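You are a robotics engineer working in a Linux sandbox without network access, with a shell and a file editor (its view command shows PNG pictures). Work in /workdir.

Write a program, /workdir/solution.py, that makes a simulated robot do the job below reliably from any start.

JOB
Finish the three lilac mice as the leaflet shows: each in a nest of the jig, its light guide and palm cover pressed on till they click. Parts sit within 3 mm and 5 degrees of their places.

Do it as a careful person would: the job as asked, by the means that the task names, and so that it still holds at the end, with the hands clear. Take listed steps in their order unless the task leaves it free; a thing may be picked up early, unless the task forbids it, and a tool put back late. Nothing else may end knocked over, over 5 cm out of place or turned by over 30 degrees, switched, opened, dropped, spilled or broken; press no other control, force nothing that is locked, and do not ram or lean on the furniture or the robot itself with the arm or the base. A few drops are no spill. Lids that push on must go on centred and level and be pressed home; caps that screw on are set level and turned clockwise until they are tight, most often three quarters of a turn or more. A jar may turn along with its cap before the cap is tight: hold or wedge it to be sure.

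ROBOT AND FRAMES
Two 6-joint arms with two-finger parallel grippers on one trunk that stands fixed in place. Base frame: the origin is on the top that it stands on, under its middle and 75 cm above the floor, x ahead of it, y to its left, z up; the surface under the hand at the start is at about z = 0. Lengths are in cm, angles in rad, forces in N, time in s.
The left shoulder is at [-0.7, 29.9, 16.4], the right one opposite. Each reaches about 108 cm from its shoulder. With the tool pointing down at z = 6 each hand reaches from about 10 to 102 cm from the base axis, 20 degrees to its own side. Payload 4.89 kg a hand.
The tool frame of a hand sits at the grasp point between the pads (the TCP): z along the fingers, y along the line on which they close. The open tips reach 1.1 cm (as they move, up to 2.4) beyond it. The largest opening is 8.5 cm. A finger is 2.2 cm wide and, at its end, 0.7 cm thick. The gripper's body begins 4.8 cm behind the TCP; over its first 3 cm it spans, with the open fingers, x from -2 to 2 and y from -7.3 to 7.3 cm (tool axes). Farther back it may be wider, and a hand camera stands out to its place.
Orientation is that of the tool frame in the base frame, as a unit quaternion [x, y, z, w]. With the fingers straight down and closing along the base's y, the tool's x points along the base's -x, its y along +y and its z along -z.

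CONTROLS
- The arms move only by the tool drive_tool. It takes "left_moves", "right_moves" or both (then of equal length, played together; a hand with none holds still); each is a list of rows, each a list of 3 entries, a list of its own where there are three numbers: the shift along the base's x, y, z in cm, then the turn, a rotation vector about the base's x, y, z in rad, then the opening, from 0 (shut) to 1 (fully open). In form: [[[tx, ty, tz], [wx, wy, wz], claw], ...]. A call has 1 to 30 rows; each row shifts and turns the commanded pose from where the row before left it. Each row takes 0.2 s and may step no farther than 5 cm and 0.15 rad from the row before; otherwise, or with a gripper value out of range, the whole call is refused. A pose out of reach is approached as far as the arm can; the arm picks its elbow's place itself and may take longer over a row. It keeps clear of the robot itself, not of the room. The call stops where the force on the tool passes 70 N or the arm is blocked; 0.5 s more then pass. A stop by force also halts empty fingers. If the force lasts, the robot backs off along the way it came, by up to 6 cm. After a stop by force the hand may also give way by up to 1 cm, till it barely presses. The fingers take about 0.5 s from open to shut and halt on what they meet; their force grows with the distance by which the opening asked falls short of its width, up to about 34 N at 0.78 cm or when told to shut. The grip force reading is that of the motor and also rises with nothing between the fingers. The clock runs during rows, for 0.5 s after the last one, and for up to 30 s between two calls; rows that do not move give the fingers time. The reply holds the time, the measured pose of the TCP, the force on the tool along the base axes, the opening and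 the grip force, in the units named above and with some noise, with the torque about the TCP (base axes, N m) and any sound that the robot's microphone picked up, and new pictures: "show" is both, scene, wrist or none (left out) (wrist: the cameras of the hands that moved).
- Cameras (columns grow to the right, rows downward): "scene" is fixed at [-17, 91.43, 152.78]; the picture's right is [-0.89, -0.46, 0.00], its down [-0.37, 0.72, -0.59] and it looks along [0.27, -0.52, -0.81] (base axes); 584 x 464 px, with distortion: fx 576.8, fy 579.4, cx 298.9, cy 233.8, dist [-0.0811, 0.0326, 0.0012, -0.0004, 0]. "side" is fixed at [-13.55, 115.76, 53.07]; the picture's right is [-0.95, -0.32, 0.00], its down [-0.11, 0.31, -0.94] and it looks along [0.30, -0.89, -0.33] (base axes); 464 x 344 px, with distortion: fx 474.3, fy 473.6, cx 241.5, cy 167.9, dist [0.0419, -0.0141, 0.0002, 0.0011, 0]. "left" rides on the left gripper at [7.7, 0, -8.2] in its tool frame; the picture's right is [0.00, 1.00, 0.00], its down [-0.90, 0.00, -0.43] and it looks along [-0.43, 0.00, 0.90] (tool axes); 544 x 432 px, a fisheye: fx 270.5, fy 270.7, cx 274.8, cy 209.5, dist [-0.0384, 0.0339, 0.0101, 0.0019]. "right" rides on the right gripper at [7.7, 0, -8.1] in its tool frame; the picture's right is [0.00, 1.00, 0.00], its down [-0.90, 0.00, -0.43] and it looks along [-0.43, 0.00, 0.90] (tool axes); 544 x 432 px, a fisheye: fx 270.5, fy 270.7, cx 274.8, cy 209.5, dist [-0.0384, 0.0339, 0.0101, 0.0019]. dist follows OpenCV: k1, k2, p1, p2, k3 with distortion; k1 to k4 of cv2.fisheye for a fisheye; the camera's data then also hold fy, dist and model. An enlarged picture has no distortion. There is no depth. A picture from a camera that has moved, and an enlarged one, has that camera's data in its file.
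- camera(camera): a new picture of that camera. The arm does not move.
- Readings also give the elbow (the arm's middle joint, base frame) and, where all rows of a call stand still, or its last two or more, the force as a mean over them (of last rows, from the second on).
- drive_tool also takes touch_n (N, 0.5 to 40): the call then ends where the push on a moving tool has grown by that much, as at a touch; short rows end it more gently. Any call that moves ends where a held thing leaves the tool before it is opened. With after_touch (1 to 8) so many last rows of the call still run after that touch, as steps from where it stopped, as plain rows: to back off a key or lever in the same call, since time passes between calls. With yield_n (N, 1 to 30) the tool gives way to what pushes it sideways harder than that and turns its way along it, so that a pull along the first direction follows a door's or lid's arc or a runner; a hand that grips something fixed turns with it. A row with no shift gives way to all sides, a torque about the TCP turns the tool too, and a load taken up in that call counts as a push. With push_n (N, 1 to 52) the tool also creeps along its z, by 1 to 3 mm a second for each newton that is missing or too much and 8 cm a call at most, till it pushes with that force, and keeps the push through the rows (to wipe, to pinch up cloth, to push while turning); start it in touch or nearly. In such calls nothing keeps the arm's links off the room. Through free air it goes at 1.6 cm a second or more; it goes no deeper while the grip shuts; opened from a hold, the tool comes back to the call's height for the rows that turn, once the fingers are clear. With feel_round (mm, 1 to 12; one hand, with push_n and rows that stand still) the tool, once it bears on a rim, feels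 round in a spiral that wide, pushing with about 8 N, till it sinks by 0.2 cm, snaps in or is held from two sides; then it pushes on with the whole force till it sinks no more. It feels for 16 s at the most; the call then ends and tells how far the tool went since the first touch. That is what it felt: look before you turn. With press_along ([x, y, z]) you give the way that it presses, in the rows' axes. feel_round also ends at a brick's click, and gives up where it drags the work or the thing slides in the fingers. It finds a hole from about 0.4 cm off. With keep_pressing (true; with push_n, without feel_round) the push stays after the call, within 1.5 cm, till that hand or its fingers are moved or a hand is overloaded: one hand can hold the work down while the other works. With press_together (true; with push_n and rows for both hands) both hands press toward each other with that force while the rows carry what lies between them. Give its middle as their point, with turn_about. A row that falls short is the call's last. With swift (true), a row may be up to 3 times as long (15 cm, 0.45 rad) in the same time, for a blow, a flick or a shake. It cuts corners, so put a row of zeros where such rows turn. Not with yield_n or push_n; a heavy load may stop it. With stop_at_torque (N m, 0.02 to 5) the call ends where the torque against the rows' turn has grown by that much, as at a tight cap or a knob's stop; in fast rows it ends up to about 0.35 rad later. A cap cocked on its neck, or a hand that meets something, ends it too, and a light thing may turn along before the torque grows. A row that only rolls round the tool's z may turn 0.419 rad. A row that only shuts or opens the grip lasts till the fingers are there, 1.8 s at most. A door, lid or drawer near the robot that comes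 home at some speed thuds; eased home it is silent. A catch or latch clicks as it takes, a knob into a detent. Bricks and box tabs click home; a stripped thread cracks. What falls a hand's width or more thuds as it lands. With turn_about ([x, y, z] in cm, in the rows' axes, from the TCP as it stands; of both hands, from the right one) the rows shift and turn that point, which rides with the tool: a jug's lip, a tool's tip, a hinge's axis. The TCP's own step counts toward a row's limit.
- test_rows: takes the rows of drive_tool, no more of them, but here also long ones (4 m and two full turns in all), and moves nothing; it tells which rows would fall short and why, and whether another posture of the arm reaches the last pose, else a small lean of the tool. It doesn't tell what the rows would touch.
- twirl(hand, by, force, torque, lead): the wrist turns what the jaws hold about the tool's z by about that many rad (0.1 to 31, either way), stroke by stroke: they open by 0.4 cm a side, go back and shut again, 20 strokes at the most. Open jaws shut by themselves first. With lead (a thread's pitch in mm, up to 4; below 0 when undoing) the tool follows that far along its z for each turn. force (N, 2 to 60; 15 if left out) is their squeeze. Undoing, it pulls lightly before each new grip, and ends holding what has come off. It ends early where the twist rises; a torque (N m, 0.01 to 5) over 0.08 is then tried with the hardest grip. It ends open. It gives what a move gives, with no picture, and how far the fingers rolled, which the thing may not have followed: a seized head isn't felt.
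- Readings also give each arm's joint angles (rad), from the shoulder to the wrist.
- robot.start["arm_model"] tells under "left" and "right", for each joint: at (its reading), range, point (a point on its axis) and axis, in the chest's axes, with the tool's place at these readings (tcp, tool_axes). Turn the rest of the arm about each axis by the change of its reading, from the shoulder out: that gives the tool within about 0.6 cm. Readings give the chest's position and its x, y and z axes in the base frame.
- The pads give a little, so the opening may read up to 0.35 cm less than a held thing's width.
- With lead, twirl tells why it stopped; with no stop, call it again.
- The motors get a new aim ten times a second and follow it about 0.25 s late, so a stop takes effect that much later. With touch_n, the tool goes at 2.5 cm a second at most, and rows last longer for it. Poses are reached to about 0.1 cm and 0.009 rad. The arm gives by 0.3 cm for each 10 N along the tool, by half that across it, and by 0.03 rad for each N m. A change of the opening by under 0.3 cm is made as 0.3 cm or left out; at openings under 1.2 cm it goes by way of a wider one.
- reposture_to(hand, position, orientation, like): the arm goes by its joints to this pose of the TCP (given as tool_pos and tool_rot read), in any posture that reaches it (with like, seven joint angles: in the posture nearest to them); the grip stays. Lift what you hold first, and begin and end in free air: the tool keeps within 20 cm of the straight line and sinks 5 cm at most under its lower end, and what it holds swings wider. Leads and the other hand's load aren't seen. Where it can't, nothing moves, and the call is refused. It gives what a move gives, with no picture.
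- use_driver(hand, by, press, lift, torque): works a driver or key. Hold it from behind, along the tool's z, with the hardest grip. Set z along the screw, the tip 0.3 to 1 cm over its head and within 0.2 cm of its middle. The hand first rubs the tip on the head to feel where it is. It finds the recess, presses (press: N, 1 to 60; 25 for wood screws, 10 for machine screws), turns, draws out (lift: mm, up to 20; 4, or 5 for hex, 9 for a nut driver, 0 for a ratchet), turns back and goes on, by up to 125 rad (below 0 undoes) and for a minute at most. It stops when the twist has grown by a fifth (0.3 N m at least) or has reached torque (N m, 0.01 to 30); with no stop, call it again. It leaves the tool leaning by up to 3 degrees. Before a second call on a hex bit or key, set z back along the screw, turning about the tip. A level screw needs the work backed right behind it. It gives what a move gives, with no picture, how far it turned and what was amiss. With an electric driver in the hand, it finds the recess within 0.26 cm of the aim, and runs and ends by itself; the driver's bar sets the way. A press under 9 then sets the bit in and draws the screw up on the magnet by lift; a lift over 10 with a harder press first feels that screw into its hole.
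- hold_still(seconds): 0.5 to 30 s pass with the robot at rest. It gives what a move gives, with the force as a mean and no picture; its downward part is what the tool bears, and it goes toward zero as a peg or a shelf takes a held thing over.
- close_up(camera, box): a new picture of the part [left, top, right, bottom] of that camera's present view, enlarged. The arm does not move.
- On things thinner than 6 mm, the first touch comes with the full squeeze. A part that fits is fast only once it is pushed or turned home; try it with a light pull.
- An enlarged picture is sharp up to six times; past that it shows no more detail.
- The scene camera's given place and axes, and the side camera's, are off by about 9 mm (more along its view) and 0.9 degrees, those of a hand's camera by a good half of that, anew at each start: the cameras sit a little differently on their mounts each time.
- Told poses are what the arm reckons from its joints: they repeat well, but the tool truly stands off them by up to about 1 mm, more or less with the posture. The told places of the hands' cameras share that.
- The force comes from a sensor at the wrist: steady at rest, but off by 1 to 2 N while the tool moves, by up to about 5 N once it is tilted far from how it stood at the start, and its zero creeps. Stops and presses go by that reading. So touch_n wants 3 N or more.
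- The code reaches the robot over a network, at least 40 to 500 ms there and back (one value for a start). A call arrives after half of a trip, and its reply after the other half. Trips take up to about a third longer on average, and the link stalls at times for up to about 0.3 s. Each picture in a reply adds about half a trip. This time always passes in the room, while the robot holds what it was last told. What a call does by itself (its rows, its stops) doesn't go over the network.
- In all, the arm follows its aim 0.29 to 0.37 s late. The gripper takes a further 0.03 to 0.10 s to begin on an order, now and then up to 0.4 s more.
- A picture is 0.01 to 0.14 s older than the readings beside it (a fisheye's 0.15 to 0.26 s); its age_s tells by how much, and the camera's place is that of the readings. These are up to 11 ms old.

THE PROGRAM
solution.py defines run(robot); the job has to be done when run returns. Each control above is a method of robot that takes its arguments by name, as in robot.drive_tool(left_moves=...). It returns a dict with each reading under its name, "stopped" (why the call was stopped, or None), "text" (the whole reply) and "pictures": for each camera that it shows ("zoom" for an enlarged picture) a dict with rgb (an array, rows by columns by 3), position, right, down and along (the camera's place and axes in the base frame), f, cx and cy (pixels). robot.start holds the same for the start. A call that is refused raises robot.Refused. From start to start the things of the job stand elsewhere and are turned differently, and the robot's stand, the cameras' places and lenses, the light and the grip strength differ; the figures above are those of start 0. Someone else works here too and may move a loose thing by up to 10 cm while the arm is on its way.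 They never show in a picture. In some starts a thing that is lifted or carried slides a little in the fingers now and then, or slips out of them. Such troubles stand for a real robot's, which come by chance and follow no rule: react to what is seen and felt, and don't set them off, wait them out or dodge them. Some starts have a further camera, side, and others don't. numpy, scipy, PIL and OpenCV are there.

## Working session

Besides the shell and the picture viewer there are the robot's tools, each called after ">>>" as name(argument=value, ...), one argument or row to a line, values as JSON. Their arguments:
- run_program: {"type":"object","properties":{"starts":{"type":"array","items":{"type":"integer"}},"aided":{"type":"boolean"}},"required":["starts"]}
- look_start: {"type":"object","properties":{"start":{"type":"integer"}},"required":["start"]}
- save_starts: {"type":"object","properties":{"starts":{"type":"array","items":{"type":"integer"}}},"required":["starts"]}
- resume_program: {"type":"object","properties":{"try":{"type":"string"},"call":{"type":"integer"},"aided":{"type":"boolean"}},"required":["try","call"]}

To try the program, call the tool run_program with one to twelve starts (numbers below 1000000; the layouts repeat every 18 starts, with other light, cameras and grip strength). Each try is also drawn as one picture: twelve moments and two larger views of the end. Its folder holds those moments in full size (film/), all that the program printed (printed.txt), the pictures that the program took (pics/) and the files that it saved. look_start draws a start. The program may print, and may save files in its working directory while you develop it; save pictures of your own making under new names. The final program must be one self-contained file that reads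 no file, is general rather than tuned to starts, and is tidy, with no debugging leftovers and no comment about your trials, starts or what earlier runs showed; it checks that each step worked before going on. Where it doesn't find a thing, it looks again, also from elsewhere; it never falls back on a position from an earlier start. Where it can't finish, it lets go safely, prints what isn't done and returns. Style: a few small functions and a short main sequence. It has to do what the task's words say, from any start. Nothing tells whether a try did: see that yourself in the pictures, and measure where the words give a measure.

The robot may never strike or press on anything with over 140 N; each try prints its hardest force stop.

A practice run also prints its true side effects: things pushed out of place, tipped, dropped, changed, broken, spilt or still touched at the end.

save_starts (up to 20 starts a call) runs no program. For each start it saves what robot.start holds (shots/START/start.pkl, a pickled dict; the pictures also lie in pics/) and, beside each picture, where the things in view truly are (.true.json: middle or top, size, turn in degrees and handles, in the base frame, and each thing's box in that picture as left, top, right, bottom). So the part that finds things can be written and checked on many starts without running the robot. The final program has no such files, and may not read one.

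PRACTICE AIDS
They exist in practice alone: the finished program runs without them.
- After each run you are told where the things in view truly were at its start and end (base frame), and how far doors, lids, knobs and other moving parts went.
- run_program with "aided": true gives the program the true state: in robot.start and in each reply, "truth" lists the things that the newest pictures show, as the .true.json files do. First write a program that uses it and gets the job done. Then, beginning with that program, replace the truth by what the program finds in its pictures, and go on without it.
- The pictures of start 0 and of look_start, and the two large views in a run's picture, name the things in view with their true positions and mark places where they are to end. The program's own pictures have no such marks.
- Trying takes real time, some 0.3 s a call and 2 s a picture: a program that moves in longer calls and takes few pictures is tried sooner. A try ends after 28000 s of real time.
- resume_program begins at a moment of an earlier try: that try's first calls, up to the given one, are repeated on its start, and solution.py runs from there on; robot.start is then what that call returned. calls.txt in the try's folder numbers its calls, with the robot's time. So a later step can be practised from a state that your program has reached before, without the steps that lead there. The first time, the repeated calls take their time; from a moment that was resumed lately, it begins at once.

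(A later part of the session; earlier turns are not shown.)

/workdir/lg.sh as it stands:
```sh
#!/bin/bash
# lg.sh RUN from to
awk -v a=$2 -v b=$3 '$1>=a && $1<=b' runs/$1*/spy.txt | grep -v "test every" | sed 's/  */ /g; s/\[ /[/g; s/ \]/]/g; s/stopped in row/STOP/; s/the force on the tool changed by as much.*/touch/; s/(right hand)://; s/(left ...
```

>>> run_program(
  starts=[10,4,9,11,13,12,14,16,15,3],
  aided=true,
)

```text
start 10: the program ran to its end; ended at 825 s after 486 calls; force stops 0; side effects: none; picture: runs/023_start10/film.png
truly, at the start (base frame, cm): bare lilac mouse middle [42.6, 18.4, 1.9], turned 89.0 degrees; bare lilac mouse middle [14.1, 10.5, 1.9], turned -99.0 degrees; bare lilac mouse middle [21.8, 36.2, 1.9], turned 137.0 degrees; pink light guide middle [28.8, -33.8, 1.6], turned -90.0 degrees; lilac palm cover middle [27.5, -42.8, 1.6], turned -94.0 degrees; pink light guide middle [37.0, -33.8, 1.6], turned -90.0 degrees; lilac palm cover middle [37.8, -43.5, 1.6], turned -89.0 degrees; pink light guide middle [45.2, -33.8, 1.6], turned -90.0 degrees; lilac palm cover middle [45.7, -42.6, 1.6], turned -86.0 degrees; leaflet middle [63.3, -7.0, 13.3], turned -92.0 degrees; right mouse button middle [45.2, 16.5, 2.7], turned to -0.0 degrees (shut 0.0, open 1.0); yellow speed button middle [43.6, 18.3, 3.4], slid to -0.0 (shut 0.0, open 0.1); scroll wheel middle [46.1, 18.3, 2.4], turned to -0.0 degrees (shut 0.0, open 360.0); left mouse button middle [45.3, 20.1, 2.7], turned to -0.0 degrees (shut 0.0, open 1.0); yellow thumb button middle [43.9, 21.4, 2.2], slid to -0.0 (shut 0.0, open 0.1); brass weight middle [43.0, -80.0, 0.8], turned -90.0 degrees
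truly, at the end (base frame, cm): bare lilac mouse middle [37.6, -20.1, 2.9], turned -91.0 degrees; bare lilac mouse middle [37.6, 0.0, 2.9], turned -90.0 degrees; bare lilac mouse middle [37.6, -10.0, 2.9], turned -90.0 degrees; pink light guide middle [38.7, 0.0, 3.8], turned -90.0 degrees; lilac palm cover middle [41.5, 0.0, 3.4], turned -90.0 degrees; pink light guide middle [38.7, -10.0, 3.8], turned -90.0 degrees; lilac palm cover middle [41.5, -10.0, 3.4], turned -91.0 degrees; pink light guide middle [38.7, -20.1, 3.8], turned -91.0 degrees; lilac palm cover middle [41.5, -20.1, 3.4], turned -90.0 degrees; yellow speed button middle [36.7, 0.0, 4.4], slid to -0.0 (shut 0.0, open 0.1); left mouse button middle [35.0, -1.8, 3.7], turned to -0.0 degrees (shut 0.0, open 1.0); right mouse button middle [35.0, 1.9, 3.7], turned to -0.0 degrees (shut 0.0, open 1.0); yellow thumb button middle [36.4, -3.0, 3.2], slid to -0.0 (shut 0.0, open 0.1); yellow speed button middle [36.6, -10.0, 4.4], slid to -0.0 (shut 0.0, open 0.1); scroll wheel middle [34.2, 0.0, 3.4], turned to -0.0 degrees (shut 0.0, open 360.0); right mouse button middle [35.0, -8.2, 3.7], turned to -0.0 degrees (shut 0.0, open 1.0)
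truly, parts that move: right mouse button turns from 0 (shut) to 1 (open) degrees: -0 at the start, -0 to -0 on the way, -0 at the end; yellow speed button slides from 0 (shut) to 1 (open) mm: -0 at the start, -0 to -0 on the way, -0 at the end; scroll wheel turns from 0 (shut) to 360 (open) degrees: -0 at the start, -0 to -0 on the way, -0 at the end; left mouse button turns from 0 (shut) to 1 (open) degrees: -0 at the start, -0 to -0 on the way, -0 at the end; yellow thumb button slides from 0 (shut) to 1 (open) mm: -0 at the start, -0 to -0 on the way, -0 at the end; left mouse button turns from 0 (shut) to 1 (open) degrees: -0 at the start, -0 to -0 on the way, -0 at the end; left mouse button turns from 0 (shut) to 1 (open) degrees: -0 at the start, -0 to -0 on the way, -0 at the end; right mouse button turns from 0 (shut) to 1 (open) degrees: -0 at the start, -0 to -0 on the way, -0 at the end
calls 486 pics 87 t 824.9 real 1017

start 4: the program ran to its end; ended at 53 s after 31 calls; force stops 0; side effects: none; picture: runs/023_start4/film.png
truly, at the start (base frame, cm): bare lilac mouse middle [30.3, 33.0, 1.9], turned -107.0 degrees; bare lilac mouse middle [13.9, 3.5, 1.9], turned 29.0 degrees; bare lilac mouse middle [38.4, 47.7, 1.9], turned -143.0 degrees; pink light guide middle [28.8, -23.8, 1.6], turned -90.0 degrees; lilac palm cover middle [28.7, -34.3, 1.6], turned -95.0 degrees; pink light guide middle [37.0, -23.8, 1.6], turned -90.0 degrees; lilac palm cover middle [36.8, -34.5, 1.6], turned -89.0 degrees; pink light guide middle [45.2, -23.8, 1.6], turned -90.0 degrees; lilac palm cover middle [44.5, -33.2, 1.6], turned -87.0 degrees; leaflet middle [65.6, 0.2, 13.3], turned -88.0 degrees; yellow speed button middle [29.4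, 33.2, 3.4], slid to -0.0 (shut 0.0, open 0.1); yellow thumb button middle [28.2, 30.4, 2.2], slid to -0.0 (shut 0.0, open 0.1); left mouse button middle [27.2, 32.0, 2.7], turned to -0.0 degrees (shut 0.0, open 1.0); right mouse button middle [28.3, 35.5, 2.7], turned to -0.0 degrees (shut 0.0, open 1.0); scroll wheel middle [27.0, 34.0, 2.4], turned to -0.0 degrees (shut 0.0, open 360.0); yellow speed button middle [37.8, 48.5, 3.4], slid to -0.0 (shut 0.0, open 0.1)
truly, at the end (base frame, cm): bare lilac mouse middle [30.3, 33.0, 1.9], turned -107.0 degrees; bare lilac mouse middle [13.9, 3.5, 1.9], turned 29.0 degrees; bare lilac mouse middle [38.4, 47.7, 1.9], turned -143.0 degrees; pink light guide middle [28.8, -23.8, 1.6], turned -90.0 degrees; lilac palm cover middle [28.7, -34.3, 1.6], turned -95.0 degrees; pink light guide middle [37.0, -23.8, 1.6], turned -90.0 degrees; lilac palm cover middle [36.8, -34.5, 1.6], turned -89.0 degrees; pink light guide middle [45.2, -23.8, 1.6], turned -90.0 degrees; lilac palm cover middle [44.5, -33.2, 1.6], turned -87.0 degrees
truly, parts that move: yellow speed button slides from 0 (shut) to 1 (open) mm: -0 at the start, -0 to -0 on the way, -0 at the end; yellow thumb button slides from 0 (shut) to 1 (open) mm: -0 at the start, -0 to -0 on the way, -0 at the end; left mouse button turns from 0 (shut) to 1 (open) degrees: -0 at the start, -0 to -0 on the way, -0 at the end; right mouse button turns from 0 (shut) to 1 (open) degrees: -0 at the start, -0 to -0 on the way, -0 at the end; scroll wheel turns from 0 (shut) to 360 (open) degrees: -0 at the start, -0 to -0 on the way, -0 at the end; right mouse button turns from 0 (shut) to 1 (open) degrees: -0 at the start, -0 to -0 on the way, -0 at the end; right mouse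 button turns from 0 (shut) to 1 (open) degrees: -0 at the start, -0 to -0 on the way, -0 at the end; left mouse button turns from 0 (shut) to 1 (open) degrees: -0 at the start, -0 to -0 on the way, -0 at the end
28 Stopped: no jig was found. Not done: mouse 1, mouse 2, mouse 3, light guide 1, light guide 2, light guide 3, palm cover 1, palm cover 2, palm cover 3
calls 31 pics 10 t 52.8 real 70

start 9: the program ran to its end; ended at 1047 s after 559 calls; force stops 0; side effects: none; picture: runs/023_start9/film.png
truly, at the start (base frame, cm): bare lilac mouse middle [44.7, 41.4, 1.9], turned 89.0 degrees; bare lilac mouse middle [21.9, 13.6, 1.9], turned 42.0 degrees; bare lilac mouse middle [37.2, 25.2, 1.9], turned 151.0 degrees; pink light guide middle [28.8, -33.8, 1.6], turned -90.0 degrees; lilac palm cover middle [29.0, -43.0, 1.6], turned -89.0 degrees; pink light guide middle [37.0, -33.8, 1.6], turned -90.0 degrees; lilac palm cover middle [36.8, -42.8, 1.6], turned -99.0 degrees; pink light guide middle [45.2, -33.8, 1.6], turned -90.0 degrees; lilac palm cover middle [44.5, -44.2, 1.6], turned -87.0 degrees; leaflet middle [60.7, 1.7, 13.3], turned -85.0 degrees; right mouse button middle [40.0, 26.6, 2.7], turned to -0.0 degrees (shut 0.0, open 1.0); yellow speed button middle [37.6, 26.0, 3.4], slid to -0.0 (shut 0.0, open 0.1); scroll wheel middle [38.8, 28.2, 2.4], turned to -0.0 degrees (shut 0.0, open 360.0); left mouse button middle [36.8, 28.4, 2.7], turned to -0.0 degrees (shut 0.0, open 1.0); left mouse button middle [25.1, 12.8, 2.7], turned to -0.0 degrees (shut 0.0, open 1.0); scroll wheel middle [24.2, 11.0, 2.4], turned to -0.0 degrees (shut 0.0, open 360.0)
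truly, at the end (base frame, cm): bare lilac mouse middle [37.6, -10.1, 2.9], turned -90.0 degrees; bare lilac mouse middle [37.6, 0.0, 2.9], turned -90.0 degrees; bare lilac mouse middle [37.6, -20.0, 2.9], turned -90.0 degrees; pink light guide middle [38.7, 0.0, 3.8], turned -90.0 degrees; lilac palm cover middle [43.5, 8.0, 1.2], turned -50.0 degrees; pink light guide middle [38.6, -10.1, 3.8], turned -90.0 degrees; lilac palm cover middle [41.4, -10.1, 3.4], turned -91.0 degrees; pink light guide middle [38.6, -20.0, 3.8], turned -90.0 degrees; lilac palm cover middle [41.4, -20.0, 3.4], turned -90.0 degrees; yellow speed button middle [36.6, 0.0, 4.4], slid to -0.0 (shut 0.0, open 0.1); right mouse button middle [34.9, 1.8, 3.7], turned to -0.0 degrees (shut 0.0, open 1.0); left mouse button middle [34.9, -1.9, 3.7], turned to -0.0 degrees (shut 0.0, open 1.0); scroll wheel middle [34.1, 0.0, 3.4], turned to 0.2 degrees (shut 0.0, open 360.0); yellow speed button middle [36.6, -10.1, 4.4], slid to -0.0 (shut 0.0, open 0.1); leaflet middle [60.7, 1.7, 13.3], turned -85.0 degrees; right mouse button middle [34.9, -8.3, 3.7], turned to -0.0 degrees (shut 0.0, open 1.0)
truly, parts that move: right mouse button turns from 0 (shut) to 1 (open) degrees: -0 at the start, -0 to -0 on the way, -0 at the end; yellow speed button slides from 0 (shut) to 1 (open) mm: -0 at the start, -0 to -0 on the way, -0 at the end; scroll wheel turns from 0 (shut) to 360 (open) degrees: -0 at the start, -0 to -0 on the way, -0 at the end; left mouse button turns from 0 (shut) to 1 (open) degrees: -0 at the start, -0 to -0 on the way, -0 at the end; left mouse button turns from 0 (shut) to 1 (open) degrees: -0 at the start, -0 to -0 on the way, -0 at the end; scroll wheel turns from 0 (shut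) to 360 (open) degrees: -0 at the start, -0 to -0 on the way, -0 at the end; scroll wheel turns from 0 (shut) to 360 (open) degrees: -0 at the start, -0 to 0.2 on the way, 0.2 at the end; left mouse button turns from 0 (shut) to 1 (open) degrees: -0 at the start, -0 to -0 on the way, -0 at the end
125 Trying again: the left arm did not arrive: stopped in row 24 (left hand): the held thing left the tool; the commanded pose is now the measured one.
421 Trying again: the mouse is not where it was expected.
455 Trying again: the mouse is not where it was expected.
489 Trying again: the mouse is not where it was expected.
521 Trying again: the mouse is not where it was expected.
555 Trying again: the mouse is not where it was expected.
556 Stopped: the left arm did not arrive: stopped in row 5 (left hand): the held thing left the tool; the commanded pose is now the measured one. Not done: palm cover 3
calls 559 pics 122 t 1046.7 real 1370

start 11: the program ran to its end; ended at 926 s after 430 calls; force stops 0; side effects: none; picture: runs/023_start11/film.png
truly, at the start (base frame, cm): bare lilac mouse middle [41.6, 11.8, 1.9], turned -82.0 degrees; bare lilac mouse middle [33.0, 24.4, 1.9], turned 88.0 degrees; bare lilac mouse middle [53.5, 32.6, 1.9], turned -153.0 degrees; pink light guide middle [28.8, -33.8, 1.6], turned -90.0 degrees; lilac palm cover middle [29.2, -43.6, 1.6], turned -94.0 degrees; pink light guide middle [37.0, -33.8, 1.6], turned -90.0 degrees; lilac palm cover middle [37.4, -43.7, 1.6], turned -83.0 degrees; pink light guide middle [45.2, -33.8, 1.6], turned -90.0 degrees; lilac palm cover middle [45.5, -43.4, 1.6], turned -86.0 degrees; leaflet middle [62.8, -10.9, 13.3], turned -84.0 degrees; yellow thumb button middle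 [40.8, 8.6, 2.2], slid to -0.0 (shut 0.0, open 0.1); yellow speed button middle [40.7, 11.7, 3.4], slid to -0.0 (shut 0.0, open 0.1); left mouse button middle [39.3, 9.6, 2.7], turned to -0.0 degrees (shut 0.0, open 1.0); scroll wheel middle [38.2, 11.3, 2.4], turned to -0.0 degrees (shut 0.0, open 360.0); right mouse button middle [38.8, 13.2, 2.7], turned to -0.0 degrees (shut 0.0, open 1.0); right mouse button middle [35.6, 22.4, 2.7], turned to -0.0 degrees (shut 0.0, open 1.0)
truly, at the end (base frame, cm): bare lilac mouse middle [37.6, -20.1, 2.9], turned -90.0 degrees; bare lilac mouse middle [37.6, -10.0, 2.9], turned -90.0 degrees; bare lilac mouse middle [37.6, 0.0, 2.9], turned -90.0 degrees; pink light guide middle [38.8, -0.1, 4.1], turned -90.0 degrees; lilac palm cover middle [29.2, -43.6, 1.6], turned -94.0 degrees; pink light guide middle [38.6, -10.0, 3.8], turned -91.0 degrees; lilac palm cover middle [37.4, -43.7, 1.6], turned -83.0 degrees; pink light guide middle [38.6, -20.1, 3.8], turned -90.0 degrees; lilac palm cover middle [45.5, -43.4, 1.6], turned -86.0 degrees
truly, parts that move: yellow thumb button slides from 0 (shut) to 1 (open) mm: -0 at the start, -0 to -0 on the way, -0 at the end; yellow speed button slides from 0 (shut) to 1 (open) mm: -0 at the start, -0 to -0 on the way, -0 at the end; left mouse button turns from 0 (shut) to 1 (open) degrees: -0 at the start, -0 to -0 on the way, -0 at the end; scroll wheel turns from 0 (shut) to 360 (open) degrees: -0 at the start, -0 to -0 on the way, -0 at the end; right mouse button turns from 0 (shut) to 1 (open) degrees: -0 at the start, -0 to -0 on the way, -0 at the end; right mouse button turns from 0 (shut) to 1 (open) degrees: -0 at the start, -0 to -0 on the way, -0 at the end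; left mouse button turns from 0 (shut) to 1 (open) degrees: -0 at the start, -0 to -0 on the way, -0 at the end; right mouse button turns from 0 (shut) to 1 (open) degrees: -0 at the start, -0 to -0 on the way, -0 at the end
265 Trying again: the light guide is not where it was expected.
297 Trying again: no light guide was found.
329 Trying again: no light guide was found.
361 Trying again: no light guide was found.
393 Trying again: no light guide was found.
425 Trying again: no light guide was found.
427 Stopped: the light guide could not be fitted. Not done: light guide 3, palm cover 1, palm cover 2, palm cover 3
calls 430 pics 119 t 925.4 real 1124

start 13: the program ran to its end; ended at 809 s after 443 calls; force stops 0; side effects: none; picture: runs/023_start13/film.png
truly, at the start (base frame, cm): bare lilac mouse middle [5.2, 18.4, 1.9], turned 88.0 degrees; bare lilac mouse middle [21.7, 42.6, 1.9], turned -100.0 degrees; bare lilac mouse middle [29.9, 54.7, 1.9], turned -75.0 degrees; pink light guide middle [18.8, -18.8, 1.6], turned -90.0 degrees; lilac palm cover middle [18.7, -29.3, 1.6], turned -95.0 degrees; pink light guide middle [27.0, -18.8, 1.6], turned -90.0 degrees; lilac palm cover middle [26.1, -29.3, 1.6], turned -87.0 degrees; pink light guide middle [35.2, -18.8, 1.6], turned -90.0 degrees; lilac palm cover middle [35.7, -29.2, 1.6], turned -85.0 degrees; leaflet middle [56.2, 5.3, 13.3], turned -87.0 degrees
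truly, at the end (base frame, cm): bare lilac mouse middle [27.6, 15.1, 2.9], turned -90.0 degrees; bare lilac mouse middle [27.7, -5.0, 2.9], turned -90.0 degrees; bare lilac mouse middle [27.7, 5.1, 2.9], turned -90.0 degrees; pink light guide middle [28.7, 15.1, 3.8], turned -89.0 degrees; lilac palm cover middle [31.5, 15.1, 3.4], turned -89.0 degrees; pink light guide middle [28.7, 5.1, 3.8], turned -90.0 degrees; lilac palm cover middle [31.5, 5.1, 3.4], turned -89.0 degrees; pink light guide middle [28.7, -5.0, 3.8], turned -91.0 degrees; lilac palm cover middle [31.5, -5.0, 3.4], turned -90.0 degrees; yellow speed button middle [26.7, 15.1, 4.4], slid to -0.0 (shut 0.0, open 0.1); left mouse button middle [25.0, 13.3, 3.7], turned to -0.0 degrees (shut 0.0, open 1.0); right mouse button middle [25.0, 16.9, 3.7], turned to -0.0 degrees (shut 0.0, open 1.0); yellow thumb button middle [26.4, 12.0, 3.2], slid to -0.0 (shut 0.0, open 0.1); scroll wheel middle [24.2, 15.1, 3.4], turned to -0.0 degrees (shut 0.0, open 360.0); yellow speed button middle [26.7, 5.1, 4.4], slid to -0.0 (shut 0.0, open 0.1); right mouse button middle [25.0, 6.9, 3.7], turned to -0.0 degrees (shut 0.0, open 1.0)
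truly, parts that move: yellow speed button slides from 0 (shut) to 1 (open) mm: -0 at the start, -0 to -0 on the way, -0 at the end; yellow thumb button slides from 0 (shut) to 1 (open) mm: -0 at the start, -0 to -0 on the way, -0 at the end; left mouse button turns from 0 (shut) to 1 (open) degrees: -0 at the start, -0 to -0 on the way, -0 at the end; scroll wheel turns from 0 (shut) to 360 (open) degrees: -0 at the start, -0 to -0 on the way, -0 at the end; right mouse button turns from 0 (shut) to 1 (open) degrees: -0 at the start, -0 to -0 on the way, -0 at the end; right mouse button turns from 0 (shut) to 1 (open) degrees: -0 at the start, -0 to -0 on the way, -0 at the end; right mouse button turns from 0 (shut) to 1 (open) degrees: -0 at the start, -0 to -0 on the way, -0 at the end; left mouse button turns from 0 (shut) to 1 (open) degrees: -0 at the start, -0 to -0 on the way, -0 at the end
calls 443 pics 89 t 809.0 real 1057

start 12: the program ran to its end; ended at 762 s after 426 calls; force stops 0; side effects: none; picture: runs/023_start12/film.png
truly, at the start (base frame, cm): bare lilac mouse middle [45.4, 12.5, 1.9], turned -81.0 degrees; bare lilac mouse middle [34.3, 25.1, 1.9], turned -80.0 degrees; bare lilac mouse middle [41.5, 39.0, 1.9], turned -72.0 degrees; pink light guide middle [28.8, -33.8, 1.6], turned -90.0 degrees; lilac palm cover middle [28.2, -42.4, 1.6], turned -92.0 degrees; pink light guide middle [37.0, -33.8, 1.6], turned -90.0 degrees; lilac palm cover middle [35.5, -44.1, 1.6], turned -84.0 degrees; pink light guide middle [45.2, -33.8, 1.6], turned -90.0 degrees; lilac palm cover middle [44.3, -43.0, 1.6], turned -60.0 degrees; left mouse button middle [43.1, 10.3, 2.7], turned to -0.0 degrees (shut 0.0, open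 1.0); yellow speed button middle [44.4, 12.4, 3.4], slid to -0.0 (shut 0.0, open 0.1); yellow thumb button middle [44.6, 9.3, 2.2], slid to -0.0 (shut 0.0, open 0.1); scroll wheel middle [42.0, 12.0, 2.4], turned to -0.0 degrees (shut 0.0, open 360.0); right mouse button middle [42.5, 13.9, 2.7], turned to -0.0 degrees (shut 0.0, open 1.0); leaflet middle [64.5, -17.3, 13.3], turned -87.0 degrees; yellow thumb button middle [33.7, 21.9, 2.2], slid to -0.0 (shut 0.0, open 0.1)
truly, at the end (base frame, cm): bare lilac mouse middle [37.7, -20.1, 2.9], turned -90.0 degrees; bare lilac mouse middle [37.6, -10.0, 2.9], turned -90.0 degrees; bare lilac mouse middle [37.6, 0.0, 2.9], turned -90.0 degrees; pink light guide middle [38.6, 0.0, 3.8], turned -90.0 degrees; lilac palm cover middle [41.4, 0.0, 3.4], turned -89.0 degrees; pink light guide middle [38.6, -10.0, 3.8], turned -90.0 degrees; lilac palm cover middle [41.4, -10.0, 3.4], turned -90.0 degrees; pink light guide middle [38.8, -20.1, 3.8], turned -89.0 degrees; lilac palm cover middle [41.6, -20.1, 3.4], turned -90.0 degrees; yellow speed button middle [36.6, 0.0, 4.4], slid to -0.0 (shut 0.0, open 0.1); left mouse button middle [34.9, -1.9, 3.7], turned to -0.0 degrees (shut 0.0, open 1.0); right mouse button middle [34.9, 1.8, 3.7], turned to -0.0 degrees (shut 0.0, open 1.0); yellow thumb button middle [36.3, -3.1, 3.2], slid to -0.0 (shut 0.0, open 0.1); yellow speed button middle [36.6, -10.0, 4.4], slid to -0.0 (shut 0.0, open 0.1); scroll wheel middle [34.1, 0.0, 3.4], turned to -0.0 degrees (shut 0.0, open 360.0); right mouse button middle [34.9, -8.1, 3.7], turned to -0.0 degrees (shut 0.0, open 1.0)
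truly, parts that move: left mouse button turns from 0 (shut) to 1 (open) degrees: -0 at the start, -0 to -0 on the way, -0 at the end; yellow speed button slides from 0 (shut) to 1 (open) mm: -0 at the start, -0 to -0 on the way, -0 at the end; yellow thumb button slides from 0 (shut) to 1 (open) mm: -0 at the start, -0 to -0 on the way, -0 at the end; scroll wheel turns from 0 (shut) to 360 (open) degrees: -0 at the start, -0 to -0 on the way, -0 at the end; right mouse button turns from 0 (shut) to 1 (open) degrees: -0 at the start, -0 to -0 on the way, -0 at the end; right mouse button turns from 0 (shut) to 1 (open) degrees: -0 at the start, -0 to -0 on the way, -0 at the end; right mouse button turns from 0 (shut) to 1 (open) degrees: -0 at the start, -0 to -0 on the way, -0 at the end; left mouse button turns from 0 (shut) to 1 (open) degrees: -0 at the start, -0 to -0 on the way, -0 at the end
calls 426 pics 89 t 762.3 real 1008

start 14: the program ran to its end; ended at 1319 s after 668 calls; force stops 0; side effects: none; picture: runs/023_start14/film.png
truly, at the start (base frame, cm): bare lilac mouse middle [41.3, 20.6, 1.9], turned 35.0 degrees; bare lilac mouse middle [10.9, 0.2, 1.9], turned -166.0 degrees; bare lilac mouse middle [22.6, 37.0, 1.9], turned -35.0 degrees; pink light guide middle [23.8, -28.8, 1.6], turned -90.0 degrees; lilac palm cover middle [22.7, -38.6, 1.6], turned -93.0 degrees; pink light guide middle [32.0, -28.8, 1.6], turned -90.0 degrees; lilac palm cover middle [31.9, -39.3, 1.6], turned -87.0 degrees; pink light guide middle [40.2, -28.8, 1.6], turned -90.0 degrees; lilac palm cover middle [40.3, -38.9, 1.6], turned -88.0 degrees; leaflet middle [60.9, 0.9, 13.3], turned -95.0 degrees; scroll wheel middle [43.2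, 17.7, 2.4], turned to -0.0 degrees (shut 0.0, open 360.0); left mouse button middle [44.3, 19.4, 2.7], turned to -0.0 degrees (shut 0.0, open 1.0); right mouse button middle [41.3, 17.3, 2.7], turned to -0.0 degrees (shut 0.0, open 1.0); yellow speed button middle [41.8, 19.8, 3.4], slid to -0.0 (shut 0.0, open 0.1)
truly, at the end (base frame, cm): bare lilac mouse middle [32.6, -15.1, 2.9], turned -90.0 degrees; bare lilac mouse middle [32.6, 5.0, 2.9], turned -90.0 degrees; bare lilac mouse middle [32.6, -5.0, 2.9], turned -91.0 degrees; pink light guide middle [33.6, 5.0, 3.8], turned -89.0 degrees; lilac palm cover middle [23.2, -39.0, 1.6], turned -93.0 degrees; pink light guide middle [33.7, -5.0, 3.8], turned -91.0 degrees; lilac palm cover middle [36.5, -5.0, 3.4], turned -90.0 degrees; pink light guide middle [33.7, -15.1, 3.8], turned -90.0 degrees; lilac palm cover middle [36.5, -15.1, 3.4], turned -90.0 degrees; left mouse button middle [30.0, -16.9, 3.7], turned to -0.0 degrees (shut 0.0, open 1.0); scroll wheel middle [29.2, -15.0, 3.4], turned to -0.0 degrees (shut 0.0, open 360.0); yellow speed button middle [31.7, -15.0, 4.4], slid to -0.0 (shut 0.0, open 0.1); right mouse button middle [30.0, -13.2, 3.7], turned to -0.0 degrees (shut 0.0, open 1.0); left mouse button middle [30.0, -6.8, 3.7], turned to -0.0 degrees (shut 0.0, open 1.0); scroll wheel middle [29.2, -5.0, 3.4], turned to -0.0 degrees (shut 0.0, open 360.0); yellow speed button middle [31.7, -5.0, 4.4], slid to -0.0 (shut 0.0, open 0.1)
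truly, parts that move: scroll wheel turns from 0 (shut) to 360 (open) degrees: -0 at the start, -0 to -0 on the way, -0 at the end; left mouse button turns from 0 (shut) to 1 (open) degrees: -0 at the start, -0 to -0 on the way, -0 at the end; right mouse button turns from 0 (shut) to 1 (open) degrees: -0 at the start, -0 to -0 on the way, -0 at the end; yellow speed button slides from 0 (shut) to 1 (open) mm: -0 at the start, -0 to -0 on the way, -0 at the end; left mouse button turns from 0 (shut) to 1 (open) degrees: -0 at the start, -0 to -0 on the way, -0 at the end; yellow thumb button slides from 0 (shut) to 1 (open) mm: -0 at the start, -0 to -0 on the way, -0 at the end; left mouse button turns from 0 (shut) to 1 (open) degrees: -0 at the start, -0 to -0 on the way, -0 at the end; right mouse button turns from 0 (shut) to 1 (open) degrees: -0 at the start, -0 to -0 on the way, -0 at the end
421 Trying again: the mouse is not where it was expected.
469 Trying again: the mouse is not where it was expected.
517 Trying again: the mouse is not where it was expected.
565 Trying again: the mouse is not where it was expected.
612 Trying again: the mouse is not where it was expected.
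660 Trying again: the mouse is not where it was expected.
665 Stopped: the palm cover could not be fitted. Not done: palm cover 3
calls 668 pics 126 t 1319.1 real 1610

start 16: the program ran to its end; ended at 919 s after 435 calls; force stops 0; side effects: none; picture: runs/023_start16/film.png
truly, at the start (base frame, cm): bare lilac mouse middle [13.8, 0.6, 1.9], turned 149.0 degrees; bare lilac mouse middle [38.0, 27.1, 1.9], turned 159.0 degrees; bare lilac mouse middle [39.6, 48.7, 1.9], turned -53.0 degrees; pink light guide middle [28.8, -23.8, 1.6], turned -90.0 degrees; lilac palm cover middle [27.6, -34.0, 1.6], turned -96.0 degrees; pink light guide middle [37.0, -23.8, 1.6], turned -90.0 degrees; lilac palm cover middle [35.9, -32.4, 1.6], turned -92.0 degrees; pink light guide middle [45.2, -23.8, 1.6], turned -90.0 degrees; lilac palm cover middle [44.2, -33.5, 1.6], turned -105.0 degrees; leaflet middle [60.5, 7.1, 13.3], turned -74.0 degrees; yellow speed button middle [38.3, 28.0, 3.4], slid to -0.0 (shut 0.0, open 0.1); right mouse button middle [40.6, 28.9, 2.7], turned to -0.0 degrees (shut 0.0, open 1.0); scroll wheel middle [39.2, 30.3, 2.4], turned to -0.0 degrees (shut 0.0, open 360.0); left mouse button middle [37.2, 30.2, 2.7], turned to -0.0 degrees (shut 0.0, open 1.0); yellow thumb button middle [35.5, 29.4, 2.2], slid to -0.0 (shut 0.0, open 0.1); brass weight middle [43.0, -70.0, 0.8], turned -90.0 degrees
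truly, at the end (base frame, cm): bare lilac mouse middle [37.6, 10.0, 2.9], turned -89.0 degrees; bare lilac mouse middle [37.6, -10.0, 2.9], turned -89.0 degrees; bare lilac mouse middle [37.6, 0.1, 2.9], turned -90.0 degrees; pink light guide middle [39.8, 10.3, 4.3], turned -107.0 degrees; lilac palm cover middle [27.6, -34.0, 1.6], turned -96.0 degrees; pink light guide middle [38.6, 0.1, 3.8], turned -90.0 degrees; lilac palm cover middle [35.9, -32.4, 1.6], turned -92.0 degrees; pink light guide middle [38.7, -10.0, 3.8], turned -88.0 degrees; lilac palm cover middle [44.2, -33.5, 1.6], turned -105.0 degrees
truly, parts that move: yellow speed button slides from 0 (shut) to 1 (open) mm: -0 at the start, -0 to -0 on the way, -0 at the end; right mouse button turns from 0 (shut) to 1 (open) degrees: -0 at the start, -0 to -0 on the way, -0 at the end; scroll wheel turns from 0 (shut) to 360 (open) degrees: -0 at the start, -0 to -0 on the way, -0 at the end; left mouse button turns from 0 (shut) to 1 (open) degrees: -0 at the start, -0 to -0 on the way, -0 at the end; yellow thumb button slides from 0 (shut) to 1 (open) mm: -0 at the start, -0 to -0 on the way, -0 at the end; right mouse button turns from 0 (shut) to 1 (open) degrees: -0 at the start, -0 to -0 on the way, -0 at the end; right mouse button turns from 0 (shut) to 1 (open) degrees: -0 at the start, -0 to -0 on the way, -0 at the end; right mouse button turns from 0 (shut) to 1 (open) degrees: -0 at the start, -0 to -0 on the way, -0 at the end
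261 Trying again: the light guide is not where it was expected.
295 Trying again: no light guide was found.
329 Trying again: no light guide was found.
363 Trying again: no light guide was found.
396 Trying again: no light guide was found.
430 Trying again: no light guide was found.
432 Stopped: the light guide could not be fitted. Not done: light guide 3, palm cover 1, palm cover 2, palm cover 3
calls 435 pics 129 t 918.5 real 1178

start 15: the program ran to its end; ended at 1240 s after 705 calls; force stops 1, the hardest at 70 N; side effects: none; picture: runs/023_start15/film.png
truly, at the start (base frame, cm): bare lilac mouse middle [34.0, 19.1, 1.9], turned -112.0 degrees; bare lilac mouse middle [13.7, 26.8, 1.9], turned 94.0 degrees; bare lilac mouse middle [40.3, 39.0, 1.9], turned -158.0 degrees; lilac palm cover middle [19.2, -39.2, 1.6], turned -94.0 degrees; pink light guide middle [27.0, -28.8, 1.6], turned -90.0 degrees; lilac palm cover middle [27.4, -38.8, 1.6], turned -96.0 degrees; pink light guide middle [35.2, -28.8, 1.6], turned -90.0 degrees; lilac palm cover middle [35.1, -39.3, 1.6], turned -84.0 degrees; leaflet middle [54.0, -2.2, 13.3], turned -92.0 degrees; yellow speed button middle [33.1, 19.5, 3.4], slid to -0.0 (shut 0.0, open 0.1); yellow thumb button middle [31.6, 16.8, 2.2], slid to -0.0 (shut 0.0, open 0.1); right mouse button middle [32.2, 21.8, 2.7], turned to -0.0 degrees (shut 0.0, open 1.0); left mouse button middle [30.8, 18.5, 2.7], turned to -0.0 degrees (shut 0.0, open 1.0); scroll wheel middle [30.8, 20.5, 2.4], turned to -0.0 degrees (shut 0.0, open 360.0)
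truly, at the end (base frame, cm): bare lilac mouse middle [27.6, -15.0, 2.9], turned -90.0 degrees; bare lilac mouse middle [27.7, 5.0, 2.9], turned -90.0 degrees; bare lilac mouse middle [27.6, -5.1, 2.9], turned -90.0 degrees; pink light guide middle [28.8, 5.0, 3.8], turned -90.0 degrees; lilac palm cover middle [31.5, 5.0, 3.4], turned -91.0 degrees; pink light guide middle [28.6, -5.1, 3.8], turned -90.0 degrees; lilac palm cover middle [31.4, -5.1, 3.4], turned -89.0 degrees; pink light guide middle [28.7, -15.0, 3.8], turned -90.0 degrees; lilac palm cover middle [31.5, -15.0, 3.4], turned -89.0 degrees; yellow speed button middle [26.7, 5.0, 4.4], slid to -0.0 (shut 0.0, open 0.1); left mouse button middle [25.0, 3.2, 3.7], turned to -0.0 degrees (shut 0.0, open 1.0); right mouse button middle [25.0, 6.9, 3.7], turned to -0.0 degrees (shut 0.0, open 1.0); yellow thumb button middle [26.4, 2.0, 3.2], slid to -0.0 (shut 0.0, open 0.1); scroll wheel middle [24.2, 5.0, 3.4], turned to -0.0 degrees (shut 0.0, open 360.0); yellow speed button middle [26.6, -5.1, 4.4], slid to -0.0 (shut 0.0, open 0.1); right mouse button middle [24.9, -3.2, 3.7], turned to -0.0 degrees (shut 0.0, open 1.0)
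truly, parts that move: yellow speed button slides from 0 (shut) to 1 (open) mm: -0 at the start, -0 to -0 on the way, -0 at the end; yellow thumb button slides from 0 (shut) to 1 (open) mm: -0 at the start, -0 to -0 on the way, -0 at the end; right mouse button turns from 0 (shut) to 1 (open) degrees: -0 at the start, -0 to -0 on the way, -0 at the end; left mouse button turns from 0 (shut) to 1 (open) degrees: -0 at the start, -0 to -0 on the way, -0 at the end; scroll wheel turns from 0 (shut) to 360 (open) degrees: -0 at the start, -0 to -0 on the way, -0 at the end; right mouse button turns from 0 (shut) to 1 (open) degrees: -0 at the start, -0 to -0 on the way, -0 at the end; scroll wheel turns from 0 (shut) to 360 (open) degrees: -0 at the start, -0 to -0 on the way, -0 at the end; right mouse button turns from 0 (shut) to 1 (open) degrees: -0 at the start, -0 to -0 on the way, -0 at the end
499 Trying again: the palm cover is not where it was expected.
554 Trying again: the palm cover is not where it was expected.
609 Trying again: the palm cover is not where it was expected.
calls 705 pics 114 t 1239.8 real 1563

start 3: the program ran to its end; ended at 709 s after 427 calls; force stops 0; side effects: none; picture: runs/023_start3/film.png
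truly, at the start (base frame, cm): bare lilac mouse middle [21.3, 15.9, 1.9], turned -54.0 degrees; bare lilac mouse middle [24.4, 29.7, 1.9], turned -86.0 degrees; bare lilac mouse middle [44.5, 42.4, 1.9], turned -91.0 degrees; pink light guide middle [23.8, -28.8, 1.6], turned -90.0 degrees; lilac palm cover middle [23.7, -39.3, 1.6], turned -95.0 degrees; pink light guide middle [32.0, -28.8, 1.6], turned -90.0 degrees; lilac palm cover middle [32.2, -39.0, 1.6], turned -92.0 degrees; pink light guide middle [40.2, -28.8, 1.6], turned -90.0 degrees; lilac palm cover middle [40.5, -38.0, 1.6], turned -76.0 degrees; leaflet middle [55.9, 6.8, 13.3], turned -90.0 degrees; yellow thumb button middle [22.1, 12.6, 2.2], slid to -0.0 (shut 0.0, open 0.1); yellow speed button middle [20.5, 15.3, 3.4], slid to -0.0 (shut 0.0, open 0.1); left mouse button middle [20.2, 12.8, 2.7], turned to -0.0 degrees (shut 0.0, open 1.0); scroll wheel middle [18.5, 13.8, 2.4], turned to -0.0 degrees (shut 0.0, open 360.0); right mouse button middle [18.1, 15.8, 2.7], turned to -0.0 degrees (shut 0.0, open 1.0); brass weight middle [38.0, -75.0, 0.8], turned -90.0 degrees
truly, at the end (base frame, cm): bare lilac mouse middle [32.6, -5.0, 2.9], turned -90.0 degrees; bare lilac mouse middle [32.7, -15.0, 2.9], turned -91.0 degrees; bare lilac mouse middle [32.7, 5.0, 2.9], turned -90.0 degrees; pink light guide middle [33.8, 5.0, 3.8], turned -90.0 degrees; lilac palm cover middle [36.6, 5.0, 3.4], turned -90.0 degrees; pink light guide middle [33.6, -5.0, 3.8], turned -91.0 degrees; lilac palm cover middle [36.4, -5.0, 3.4], turned -88.0 degrees; pink light guide middle [33.7, -15.0, 3.8], turned -91.0 degrees; lilac palm cover middle [36.5, -15.0, 3.4], turned -90.0 degrees; yellow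 speed button middle [31.7, 5.0, 4.4], slid to -0.0 (shut 0.0, open 0.1); right mouse button middle [30.1, 6.9, 3.7], turned to -0.0 degrees (shut 0.0, open 1.0); left mouse button middle [30.0, 3.2, 3.7], turned to -0.0 degrees (shut 0.0, open 1.0); yellow thumb button middle [31.4, 1.9, 3.2], slid to -0.0 (shut 0.0, open 0.1); scroll wheel middle [29.2, 5.0, 3.4], turned to -0.0 degrees (shut 0.0, open 360.0); yellow speed button middle [31.6, -5.0, 4.4], slid to -0.0 (shut 0.0, open 0.1); leaflet middle [55.9, 6.8, 13.3], turned -90.0 degrees
truly, parts that move: yellow thumb button slides from 0 (shut) to 1 (open) mm: -0 at the start, -0 to -0 on the way, -0 at the end; yellow speed button slides from 0 (shut) to 1 (open) mm: -0 at the start, -0 to -0 on the way, -0 at the end; left mouse button turns from 0 (shut) to 1 (open) degrees: -0 at the start, -0 to -0 on the way, -0 at the end; scroll wheel turns from 0 (shut) to 360 (open) degrees: -0 at the start, -0 to -0 on the way, -0 at the end; right mouse button turns from 0 (shut) to 1 (open) degrees: -0 at the start, -0 to -0 on the way, -0 at the end; right mouse button turns from 0 (shut) to 1 (open) degrees: -0 at the start, -0 to -0 on the way, -0 at the end; right mouse button turns from 0 (shut) to 1 (open) degrees: -0 at the start, -0 to -0 on the way, -0 at the end; left mouse button turns from 0 (shut) to 1 (open) degrees: -0 at the start, -0 to -0 on the way, -0 at the end
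calls 427 pics 83 t 708.5 real 957
```

```bash
cd /workdir && grep " M " runs/023_start4/spy.txt | cut -c1-140; ./lg.sh 023_start11 245 267 150; echo; ./lg.sh 023_start16 243 263 150
```

```text
9 M locate r jig #1 m=0.38 NONE at [37.31  0.06  1.   -0.45] d [0.15 0.06 0.   0.22 0.   0.  ]
13 M locate r jig #3 m=0.38 NONE at [37.43 -0.32  1.   -0.15] d [ 0.3   0.18  0.   -0.15  0.    0.  ]
17 M locate r jig #5 m=0.35 NONE at [37.25  0.46  1.   -0.3 ] d [ 0.13 -0.04  0.   -0.3   0.    0.  ]
21 M locate r jig #7 m=0.38 NONE at [37.55 -0.72  1.   -0.09] d [ 0.05  0.03  0.   -0.09  0.    0.  ]
26 M locate r jig #9 m=0.40 NONE at [37.65 -1.16  1.   -0.11] d [ 0.15  0.09  0.   -0.11  0.    0.  ]
245 l 4 t 531.8 p [28.75, -33.72, 4.57] F [-0.6, -0.1, -1.3] w 2.21 g 0.1 
246 l 4 t 533.8 p [28.82, -33.65, 4.59] F [-0.4, 0.1, -1.0] w 2.21 g 0.0 
247 l 4 t 535.9 p [28.81, -33.65, 4.59] F [-0.7, 0.3, -0.7] w 0.36 g 29.7 
248 l 5 t 538.0 p [28.84, -33.67, 10.41] F [-0.3, -1.1, -1.8] w 0.36 g 30.3 
249 l 18 t 542.7 p [38.6, 0.07, 12.44] F [-0.4, -0.8, -0.7] w 0.36 g 30.2 
250 l 10 {'touch_n': 8} t 545.8 p [38.72, -0.0, 9.38] F [-0.1, -0.4, 0.0] w 0.36 g 29.9 
251 M check_hold l guide #55 m=0.72 at [38.74 -0.11 6.29 -0.08] d [0.02 -0.12 0.01 -0.08 -0.01 2.06] err [0.04 -0.01 -0.11] -0.1 tilt 0
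252 M seated l mouse #56 m=0.84 at [37.68 -0.01 1.03 -0.05] d [0.06 -0.03 -0.03 -0.14 -0.08 -0.15] err [-0.03 -0. 0.03] -0.1 tilt 0
253 l 4 t 551.7 p [38.98, 0.22, 7.71] F [-0.5, -1.2, -0.4] w 0.36 g 29.7 
254 l 4 t 553.6 p [38.9, 0.13, 7.7] F [0.1, -0.6, -0.2] w 0.36 g 30.4 
255 l 4 t 555.5 p [38.85, 0.23, 7.69] F [-0.1, -1.0, -0.4] w 0.36 g 29.4 
256 l 4 t 557.4 p [38.77, 0.13, 7.71] F [-0.4, -0.9, -1.0] w 0.36 g 29.8 
257 l 4 t 559.3 p [38.69, 0.2, 7.71] F [0.0, -0.5, -0.8] w 0.36 g 29.6 
258 l 4 t 561.2 p [38.58, 0.19, 7.7] F [0.0, -0.4, -0.7] w 0.36 g 30.4 
259 l 4 t 563.1 p [38.58, 0.19, 7.7] F [-0.2, -0.2, -0.6] w 0.36 g 30.2 
260 l 4 t 565.0 p [38.55, 0.18, 7.74] F [3.1, -0.3, -0.6] w 0.36 g 30.2 
261 l 6 {'touch_n': 5} t 566.6 p [38.53, 0.23, 7.54] F [1.8, -1.3, -0.2] w 0.36 g 29.3 STOP 3  touch
262 l 4 t 568.7 p [38.41, 0.21, 7.53] F [0.0, -0.4, -0.6] w 1.01 g 0.1 
263 l 5 t 570.8 p [38.45, 0.43, 12.54] F [-0.9, -0.9, -1.8] w 1.01 g 0.0 
264 M seated l mouse #57 m=0.95 at [37.58 0.02 1.06 0.03] d [-0.03 0. -0.01 -0.05 -0.18 -0.1] err [-0.02 0.02 0.06] 0.0 tilt 0
265 M seated l guide #58 m=0.36 NONE at [38.49 2.22 3.86 0.72] d [-0.15 2.2 0.03 0.69 -0.19 0.] err [-0.31 2.32 -0.24] 0.7 tilt 18
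265 PRINT Trying again: the light guide is not where it was expected.
266 l 4 t 577.2 p [38.45, 0.42, 12.53] F [-1.0, -0.9, -1.7] w 2.21 g 0.1 
267 l 4 t 579.1 p [38.45, 0.42, 12.53] F [-0.8, -1.2, -1.8] w 2.21 g 0.1 

243 l 18 t 511.5 p [38.71, 9.96, 12.35] F [-0.1, -0.6, -0.2] w 0.36 g 34.4 
244 l 10 {'touch_n': 8} t 514.5 p [38.73, 10.01, 9.38] F [0.1, -0.2, 0.6] w 0.36 g 33.8 
245 M check_hold l guide #56 m=0.68 at [38.74 9.96 6.3 0.47] d [-0. -0.05 0.02 0.39 -0.01 2.38] err [-0.06 0.06 -0.1] 0.5 tilt 0
246 M seated l mouse #57 m=0.83 at [37.67 9.95 1.03 0.1] d [0.05 -0.05 -0.05 0.15 0.04 -0.17] err [-0.02 -0.04 0.03] 0.1 tilt 0
247 l 4 t 520.3 p [38.98, 10.21, 7.67] F [0.0, -0.1, 0.0] w 0.36 g 33.1 
248 l 4 t 522.1 p [38.98, 10.21, 7.67] F [-0.1, 0.0, 0.2] w 0.36 g 33.4 
249 l 4 t 523.9 p [39.01, 10.09, 7.67] F [0.6, 0.1, 0.5] w 0.36 g 32.7 
250 l 4 t 525.7 p [39.01, 10.09, 7.67] F [0.2, 0.5, 0.1] w 0.36 g 33.5 
251 l 4 t 527.5 p [38.87, 10.08, 7.68] F [0.3, 0.1, 0.2] w 0.36 g 33.4 
252 l 4 t 529.3 p [38.8, 10.06, 7.7] F [0.2, -0.1, 0.3] w 0.36 g 33.4 
253 l 4 t 531.1 p [38.69, 10.06, 7.68] F [0.5, 0.1, 0.2] w 0.36 g 33.6 
254 l 4 t 532.9 p [38.69, 10.06, 7.68] F [0.2, -0.1, 0.0] w 0.36 g 33.6 
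255 l 4 t 534.8 p [38.6, 10.06, 7.67] F [0.9, -0.1, -0.4] w 0.36 g 33.6 
256 l 4 t 536.5 p [38.58, 10.05, 7.69] F [2.7, -0.3, -0.1] w 0.36 g 33.1 
257 l 6 {'touch_n': 5} t 538.3 p [38.58, 10.11, 7.31] F [0.1, 0.0, 1.1] w 0.36 g 33.6 STOP 4  touch
258 l 4 t 540.4 p [38.58, 10.11, 7.31] F [0.4, -0.8, 0.9] w 0.99 g 0.1 
259 l 5 t 542.4 p [38.55, 10.33, 12.3] F [-0.2, -0.2, -0.2] w 0.99 g 0.1 
260 M seated l mouse #58 m=0.95 at [37.53 9.95 1.07 0.51] d [-0.1 -0.05 -0.01 0.56 0.07 -0.07] err [-0.07 -0.05 0.07] -0.5 tilt 0
261 M seated l guide #59 m=0.56 NONE at [37.55 10.39 3.65 0.6] d [-1.05 0.44 -0.18 0.09 0.07 -0.14] err [-2.25 0.09 -0.65] 17.6 tilt 62
261 PRINT Trying again: the light guide is not where it was expected.
262 l 4 t 548.7 p [38.56, 10.33, 12.3] F [0.0, -0.3, 0.1] w 2.21 g 0.0 
263 l 4 t 550.5 p [38.56, 10.33, 12.3] F [-0.2, -0.5, -0.2] w 2.21 g 0.1 
```

```bash
cd /workdir && ./lg.sh 023_start14 411 421 150; echo; ./lg.sh 023_start9 116 134 150; ./lg.sh 023_start9 413 421 150; echo;  ./lg.sh 023_start15 490 499 150
```

```text
411 l 17 {'touch_n': 6} t 730.3 p [21.95, -38.51, 2.45] F [1.7, 0.2, 0.0] w 7.53 g 0.0 
412 M pick_up l cover #79 m=0.97 at [22.76 -38.58 1.56 -2.6] d [0.02 -0.01 -0.01 0.06 0.2 -0.18] err [0.06 0.02 -0.04] 0.4 tilt 9
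413 l 4 t 732.1 p [21.84, -38.52, 2.46] F [1.5, 0.3, 0.0] w 7.53 g 0.0 
414 l 4 t 733.7 p [21.84, -38.52, 2.46] F [1.3, 0.3, -0.1] w 7.53 g 0.0 
415 l 4 t 735.2 p [21.85, -38.52, 2.45] F [1.4, 0.3, 0.1] w 7.53 g 0.0 
416 l 4 t 737.0 p [21.9, -38.57, 2.57] F [0.9, 2.0, 4.2] w 6.05 g 11.3 
417 l 6 t 738.9 p [21.86, -38.52, 10.26] F [1.7, 0.6, -0.7] w 6.0 g 10.6 
418 l 23 t 744.2 p [35.77, 4.99, 10.09] F [2.1, 0.0, -0.3] w 6.0 g 10.6 
419 l 10 {'touch_n': 8} t 747.2 p [35.79, 5.03, 6.81] F [2.4, 0.3, 0.0] w 6.45 g 42.5 
420 M check_hold l cover #80 m=0.83 at [36.54 5.05 5.72 0.56] d [0.03 0.02 -0.1 0.2 0.21 -0.33] err [0.04 0.05 -0.08] -0.4 tilt 1
421 M seated l mouse #81 m=0.45 NONE at [32.08 5. 2.33 0.23] d [-0.54 -0.03 1.27 0.15 -7.69 0.67] err [-0.78 -0.03 1.31] 0.2 tilt 0
421 PRINT Trying again: the mouse is not where it was expected.

116 M pick_up l mouse #30 m=1.00 at [21.93 13.63 0.01 131.96] d [-0.04 -0.03 -0.1 -0. 0.06 -0.25] err [0.04 0.03 0.01] -0.0 tilt 0
117 l 4 t 223.8 p [20.73, 14.94, 6.73] F [0.3, 0.1, 0.0] w 8.52 g 0.0 
118 l 17 {'touch_n': 6} t 228.0 p [20.75, 14.94, 2.68] F [0.7, 0.0, 0.2] w 8.52 g 0.0 
119 M pick_up l mouse #31 m=0.98 at [21.95 13.61 -0.03 132.] d [-0.03 -0. -0.04 0.04 0.26 0.07] err [0.05 0.01 -0.03] 0.0 tilt 0
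120 l 4 t 229.7 p [20.76, 14.94, 2.68] F [0.7, 0.2, 0.3] w 8.52 g 0.0 
121 l 4 t 231.3 p [20.76, 14.92, 2.8] F [0.1, 0.3, -0.4] w 8.52 g 0.0 
122 l 4 t 232.9 p [20.68, 15.01, 2.68] F [0.0, -0.1, 0.0] w 8.52 g 0.0 
123 l 4 t 234.7 p [20.67, 15.02, 2.71] F [0.1, 0.3, -0.3] w 6.55 g 38.5 
124 l 6 t 236.6 p [20.69, 15.0, 10.51] F [0.0, -0.1, -1.2] w 6.55 g 39.0 
125 l 30 t 241.9 p [32.1, 0.14, 10.42] F [0.5, 0.6, -0.3] w 0.0 g 28.5 STOP 24  the held thing left the tool; the commanded pose is now the measured o
125 PRINT Trying again: the left arm did not arrive: STOP 24  the held thing left the tool; the commanded pose is now the measured one.
126 l 4 t 243.7 p [32.1, 0.14, 10.42] F [0.4, 0.5, -0.2] w 1.2 g 0.2 
127 l 4 t 245.3 p [32.1, 0.15, 10.55] F [0.0, 0.5, -0.2] w 1.2 g 0.1 
128 l 4 t 247.2 p [32.1, 0.15, 10.55] F [0.4, 0.7, -0.7] w 8.52 g 0.0 
129 l 6 t 249.2 p [39.4, 0.05, 10.75] F [0.4, 0.3, -0.5] w 8.52 g 0.1 
130 M find_again l mouse #32 m=0.11 NONE at [38.02 0.27 1.34 2.07] d [0.42 0.24 0.25 1.93 -0.3 -0.69] err [7.41 -4.91 -0.16] 38.1 tilt 16
131 l 4 t 251.9 p [39.39, 0.05, 10.75] F [0.3, -0.1, -0.3] w 8.52 g 0.1 
133 l 12 t 255.1 p [31.97, 5.98, 38.06] F [0.3, -0.2, -0.8] w 8.52 g 0.1 
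413 l 4 t 727.3 p [27.84, -43.05, 2.23] F [0.2, 0.0, 0.0] w 7.48 g 0.1 
414 l 4 t 728.9 p [27.77, -43.0, 2.34] F [0.3, -0.1, -0.5] w 7.48 g 0.1 
415 l 4 t 730.4 p [27.76, -42.99, 2.34] F [0.6, -0.2, -0.4] w 7.48 g 0.0 
416 l 4 t 732.2 p [27.82, -43.03, 2.45] F [0.2, -0.6, 2.1] w 6.0 g 11.6 
417 l 6 t 734.1 p [27.79, -42.99, 10.33] F [0.4, 0.1, -0.4] w 6.0 g 11.6 
418 l 23 t 739.5 p [40.4, 0.01, 9.93] F [0.0, 0.3, -0.6] w 6.0 g 10.5 
419 l 10 {'touch_n': 8} t 742.2 p [40.41, 0.03, 6.78] F [0.3, -0.1, 0.0] w 6.43 g 26.5 
420 M check_hold l cover #84 m=0.71 at [41.5 0.05 5.62 0.1] d [0.02 0.01 -0.28 -0.11 -1.06 0.6] err [0. 0.05 0.02] 0.1 tilt 2
421 M seated l mouse #85 m=0.40 NONE at [36.9 0.2 1.39 3.81] d [-0.7 0.17 0.31 3.68 -10.54 -1.75] err [-1.05 0.24 0.36] 3.8 tilt 0
421 PRINT Trying again: the mouse is not where it was expected.

490 r 17 {'touch_n': 6} t 840.2 p [19.21, -39.04, 2.57] F [-1.5, -1.3, 1.6] w 7.53 g 0.0 head pan, tilt: [0.059, 1.114] 
491 M pick_up r cover #82 m=0.98 at [19.15 -39.16 1.59 -3.65] d [-0.04 0.01 -0. 0.01 -0.04 -0.01] err [-0.05 0.04 -0.01] 0.4 tilt 9
492 r 4 t 842.2 p [19.22, -39.23, 2.56] F [-1.8, -0.8, 1.4] w 7.53 g 0.1 head pan, tilt: [0.059, 1.114] 
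493 r 4 t 843.8 p [19.14, -39.15, 2.54] F [-1.5, -1.3, 1.3] w 7.53 g 0.0 head pan, tilt: [0.059, 1.114] 
494 r 4 t 845.5 p [19.21, -39.14, 2.58] F [-2.7, -1.5, 1.8] w 7.53 g 0.0 head pan, tilt: [0.059, 1.114] 
495 r 4 t 847.3 p [19.23, -39.14, 2.62] F [-2.3, -1.8, 3.3] w 5.99 g 9.4 head pan, tilt: [0.059, 1.114] 
496 r 6 t 849.3 p [19.19, -39.18, 10.44] F [-2.8, -1.2, 0.5] w 5.99 g 9.4 head pan, tilt: [0.059, 1.114] 
497 r 12 t 852.5 p [35.03, -39.28, 8.14] F [-3.1, -1.2, 1.4] w 5.99 g 8.5 head pan, tilt: [0.059, 1.114] 
498 r 10 {'touch_n': 8} t 855.4 p [35.11, -39.29, 4.99] F [-2.6, -0.9, 1.8] w 5.99 g 8.6 head pan, tilt: [0.059, 1.114] 
499 M check_hold r cover #83 m=0.57 NONE at [34.94 -39.31 3.58 5.86] d [-0.24 -0. -0.4 -0.06 -4.4 -0.24] err [-0.16 -0.01 -0.42] -0.1 tilt 8
499 PRINT Trying again: the palm cover is not where it was expected.
```

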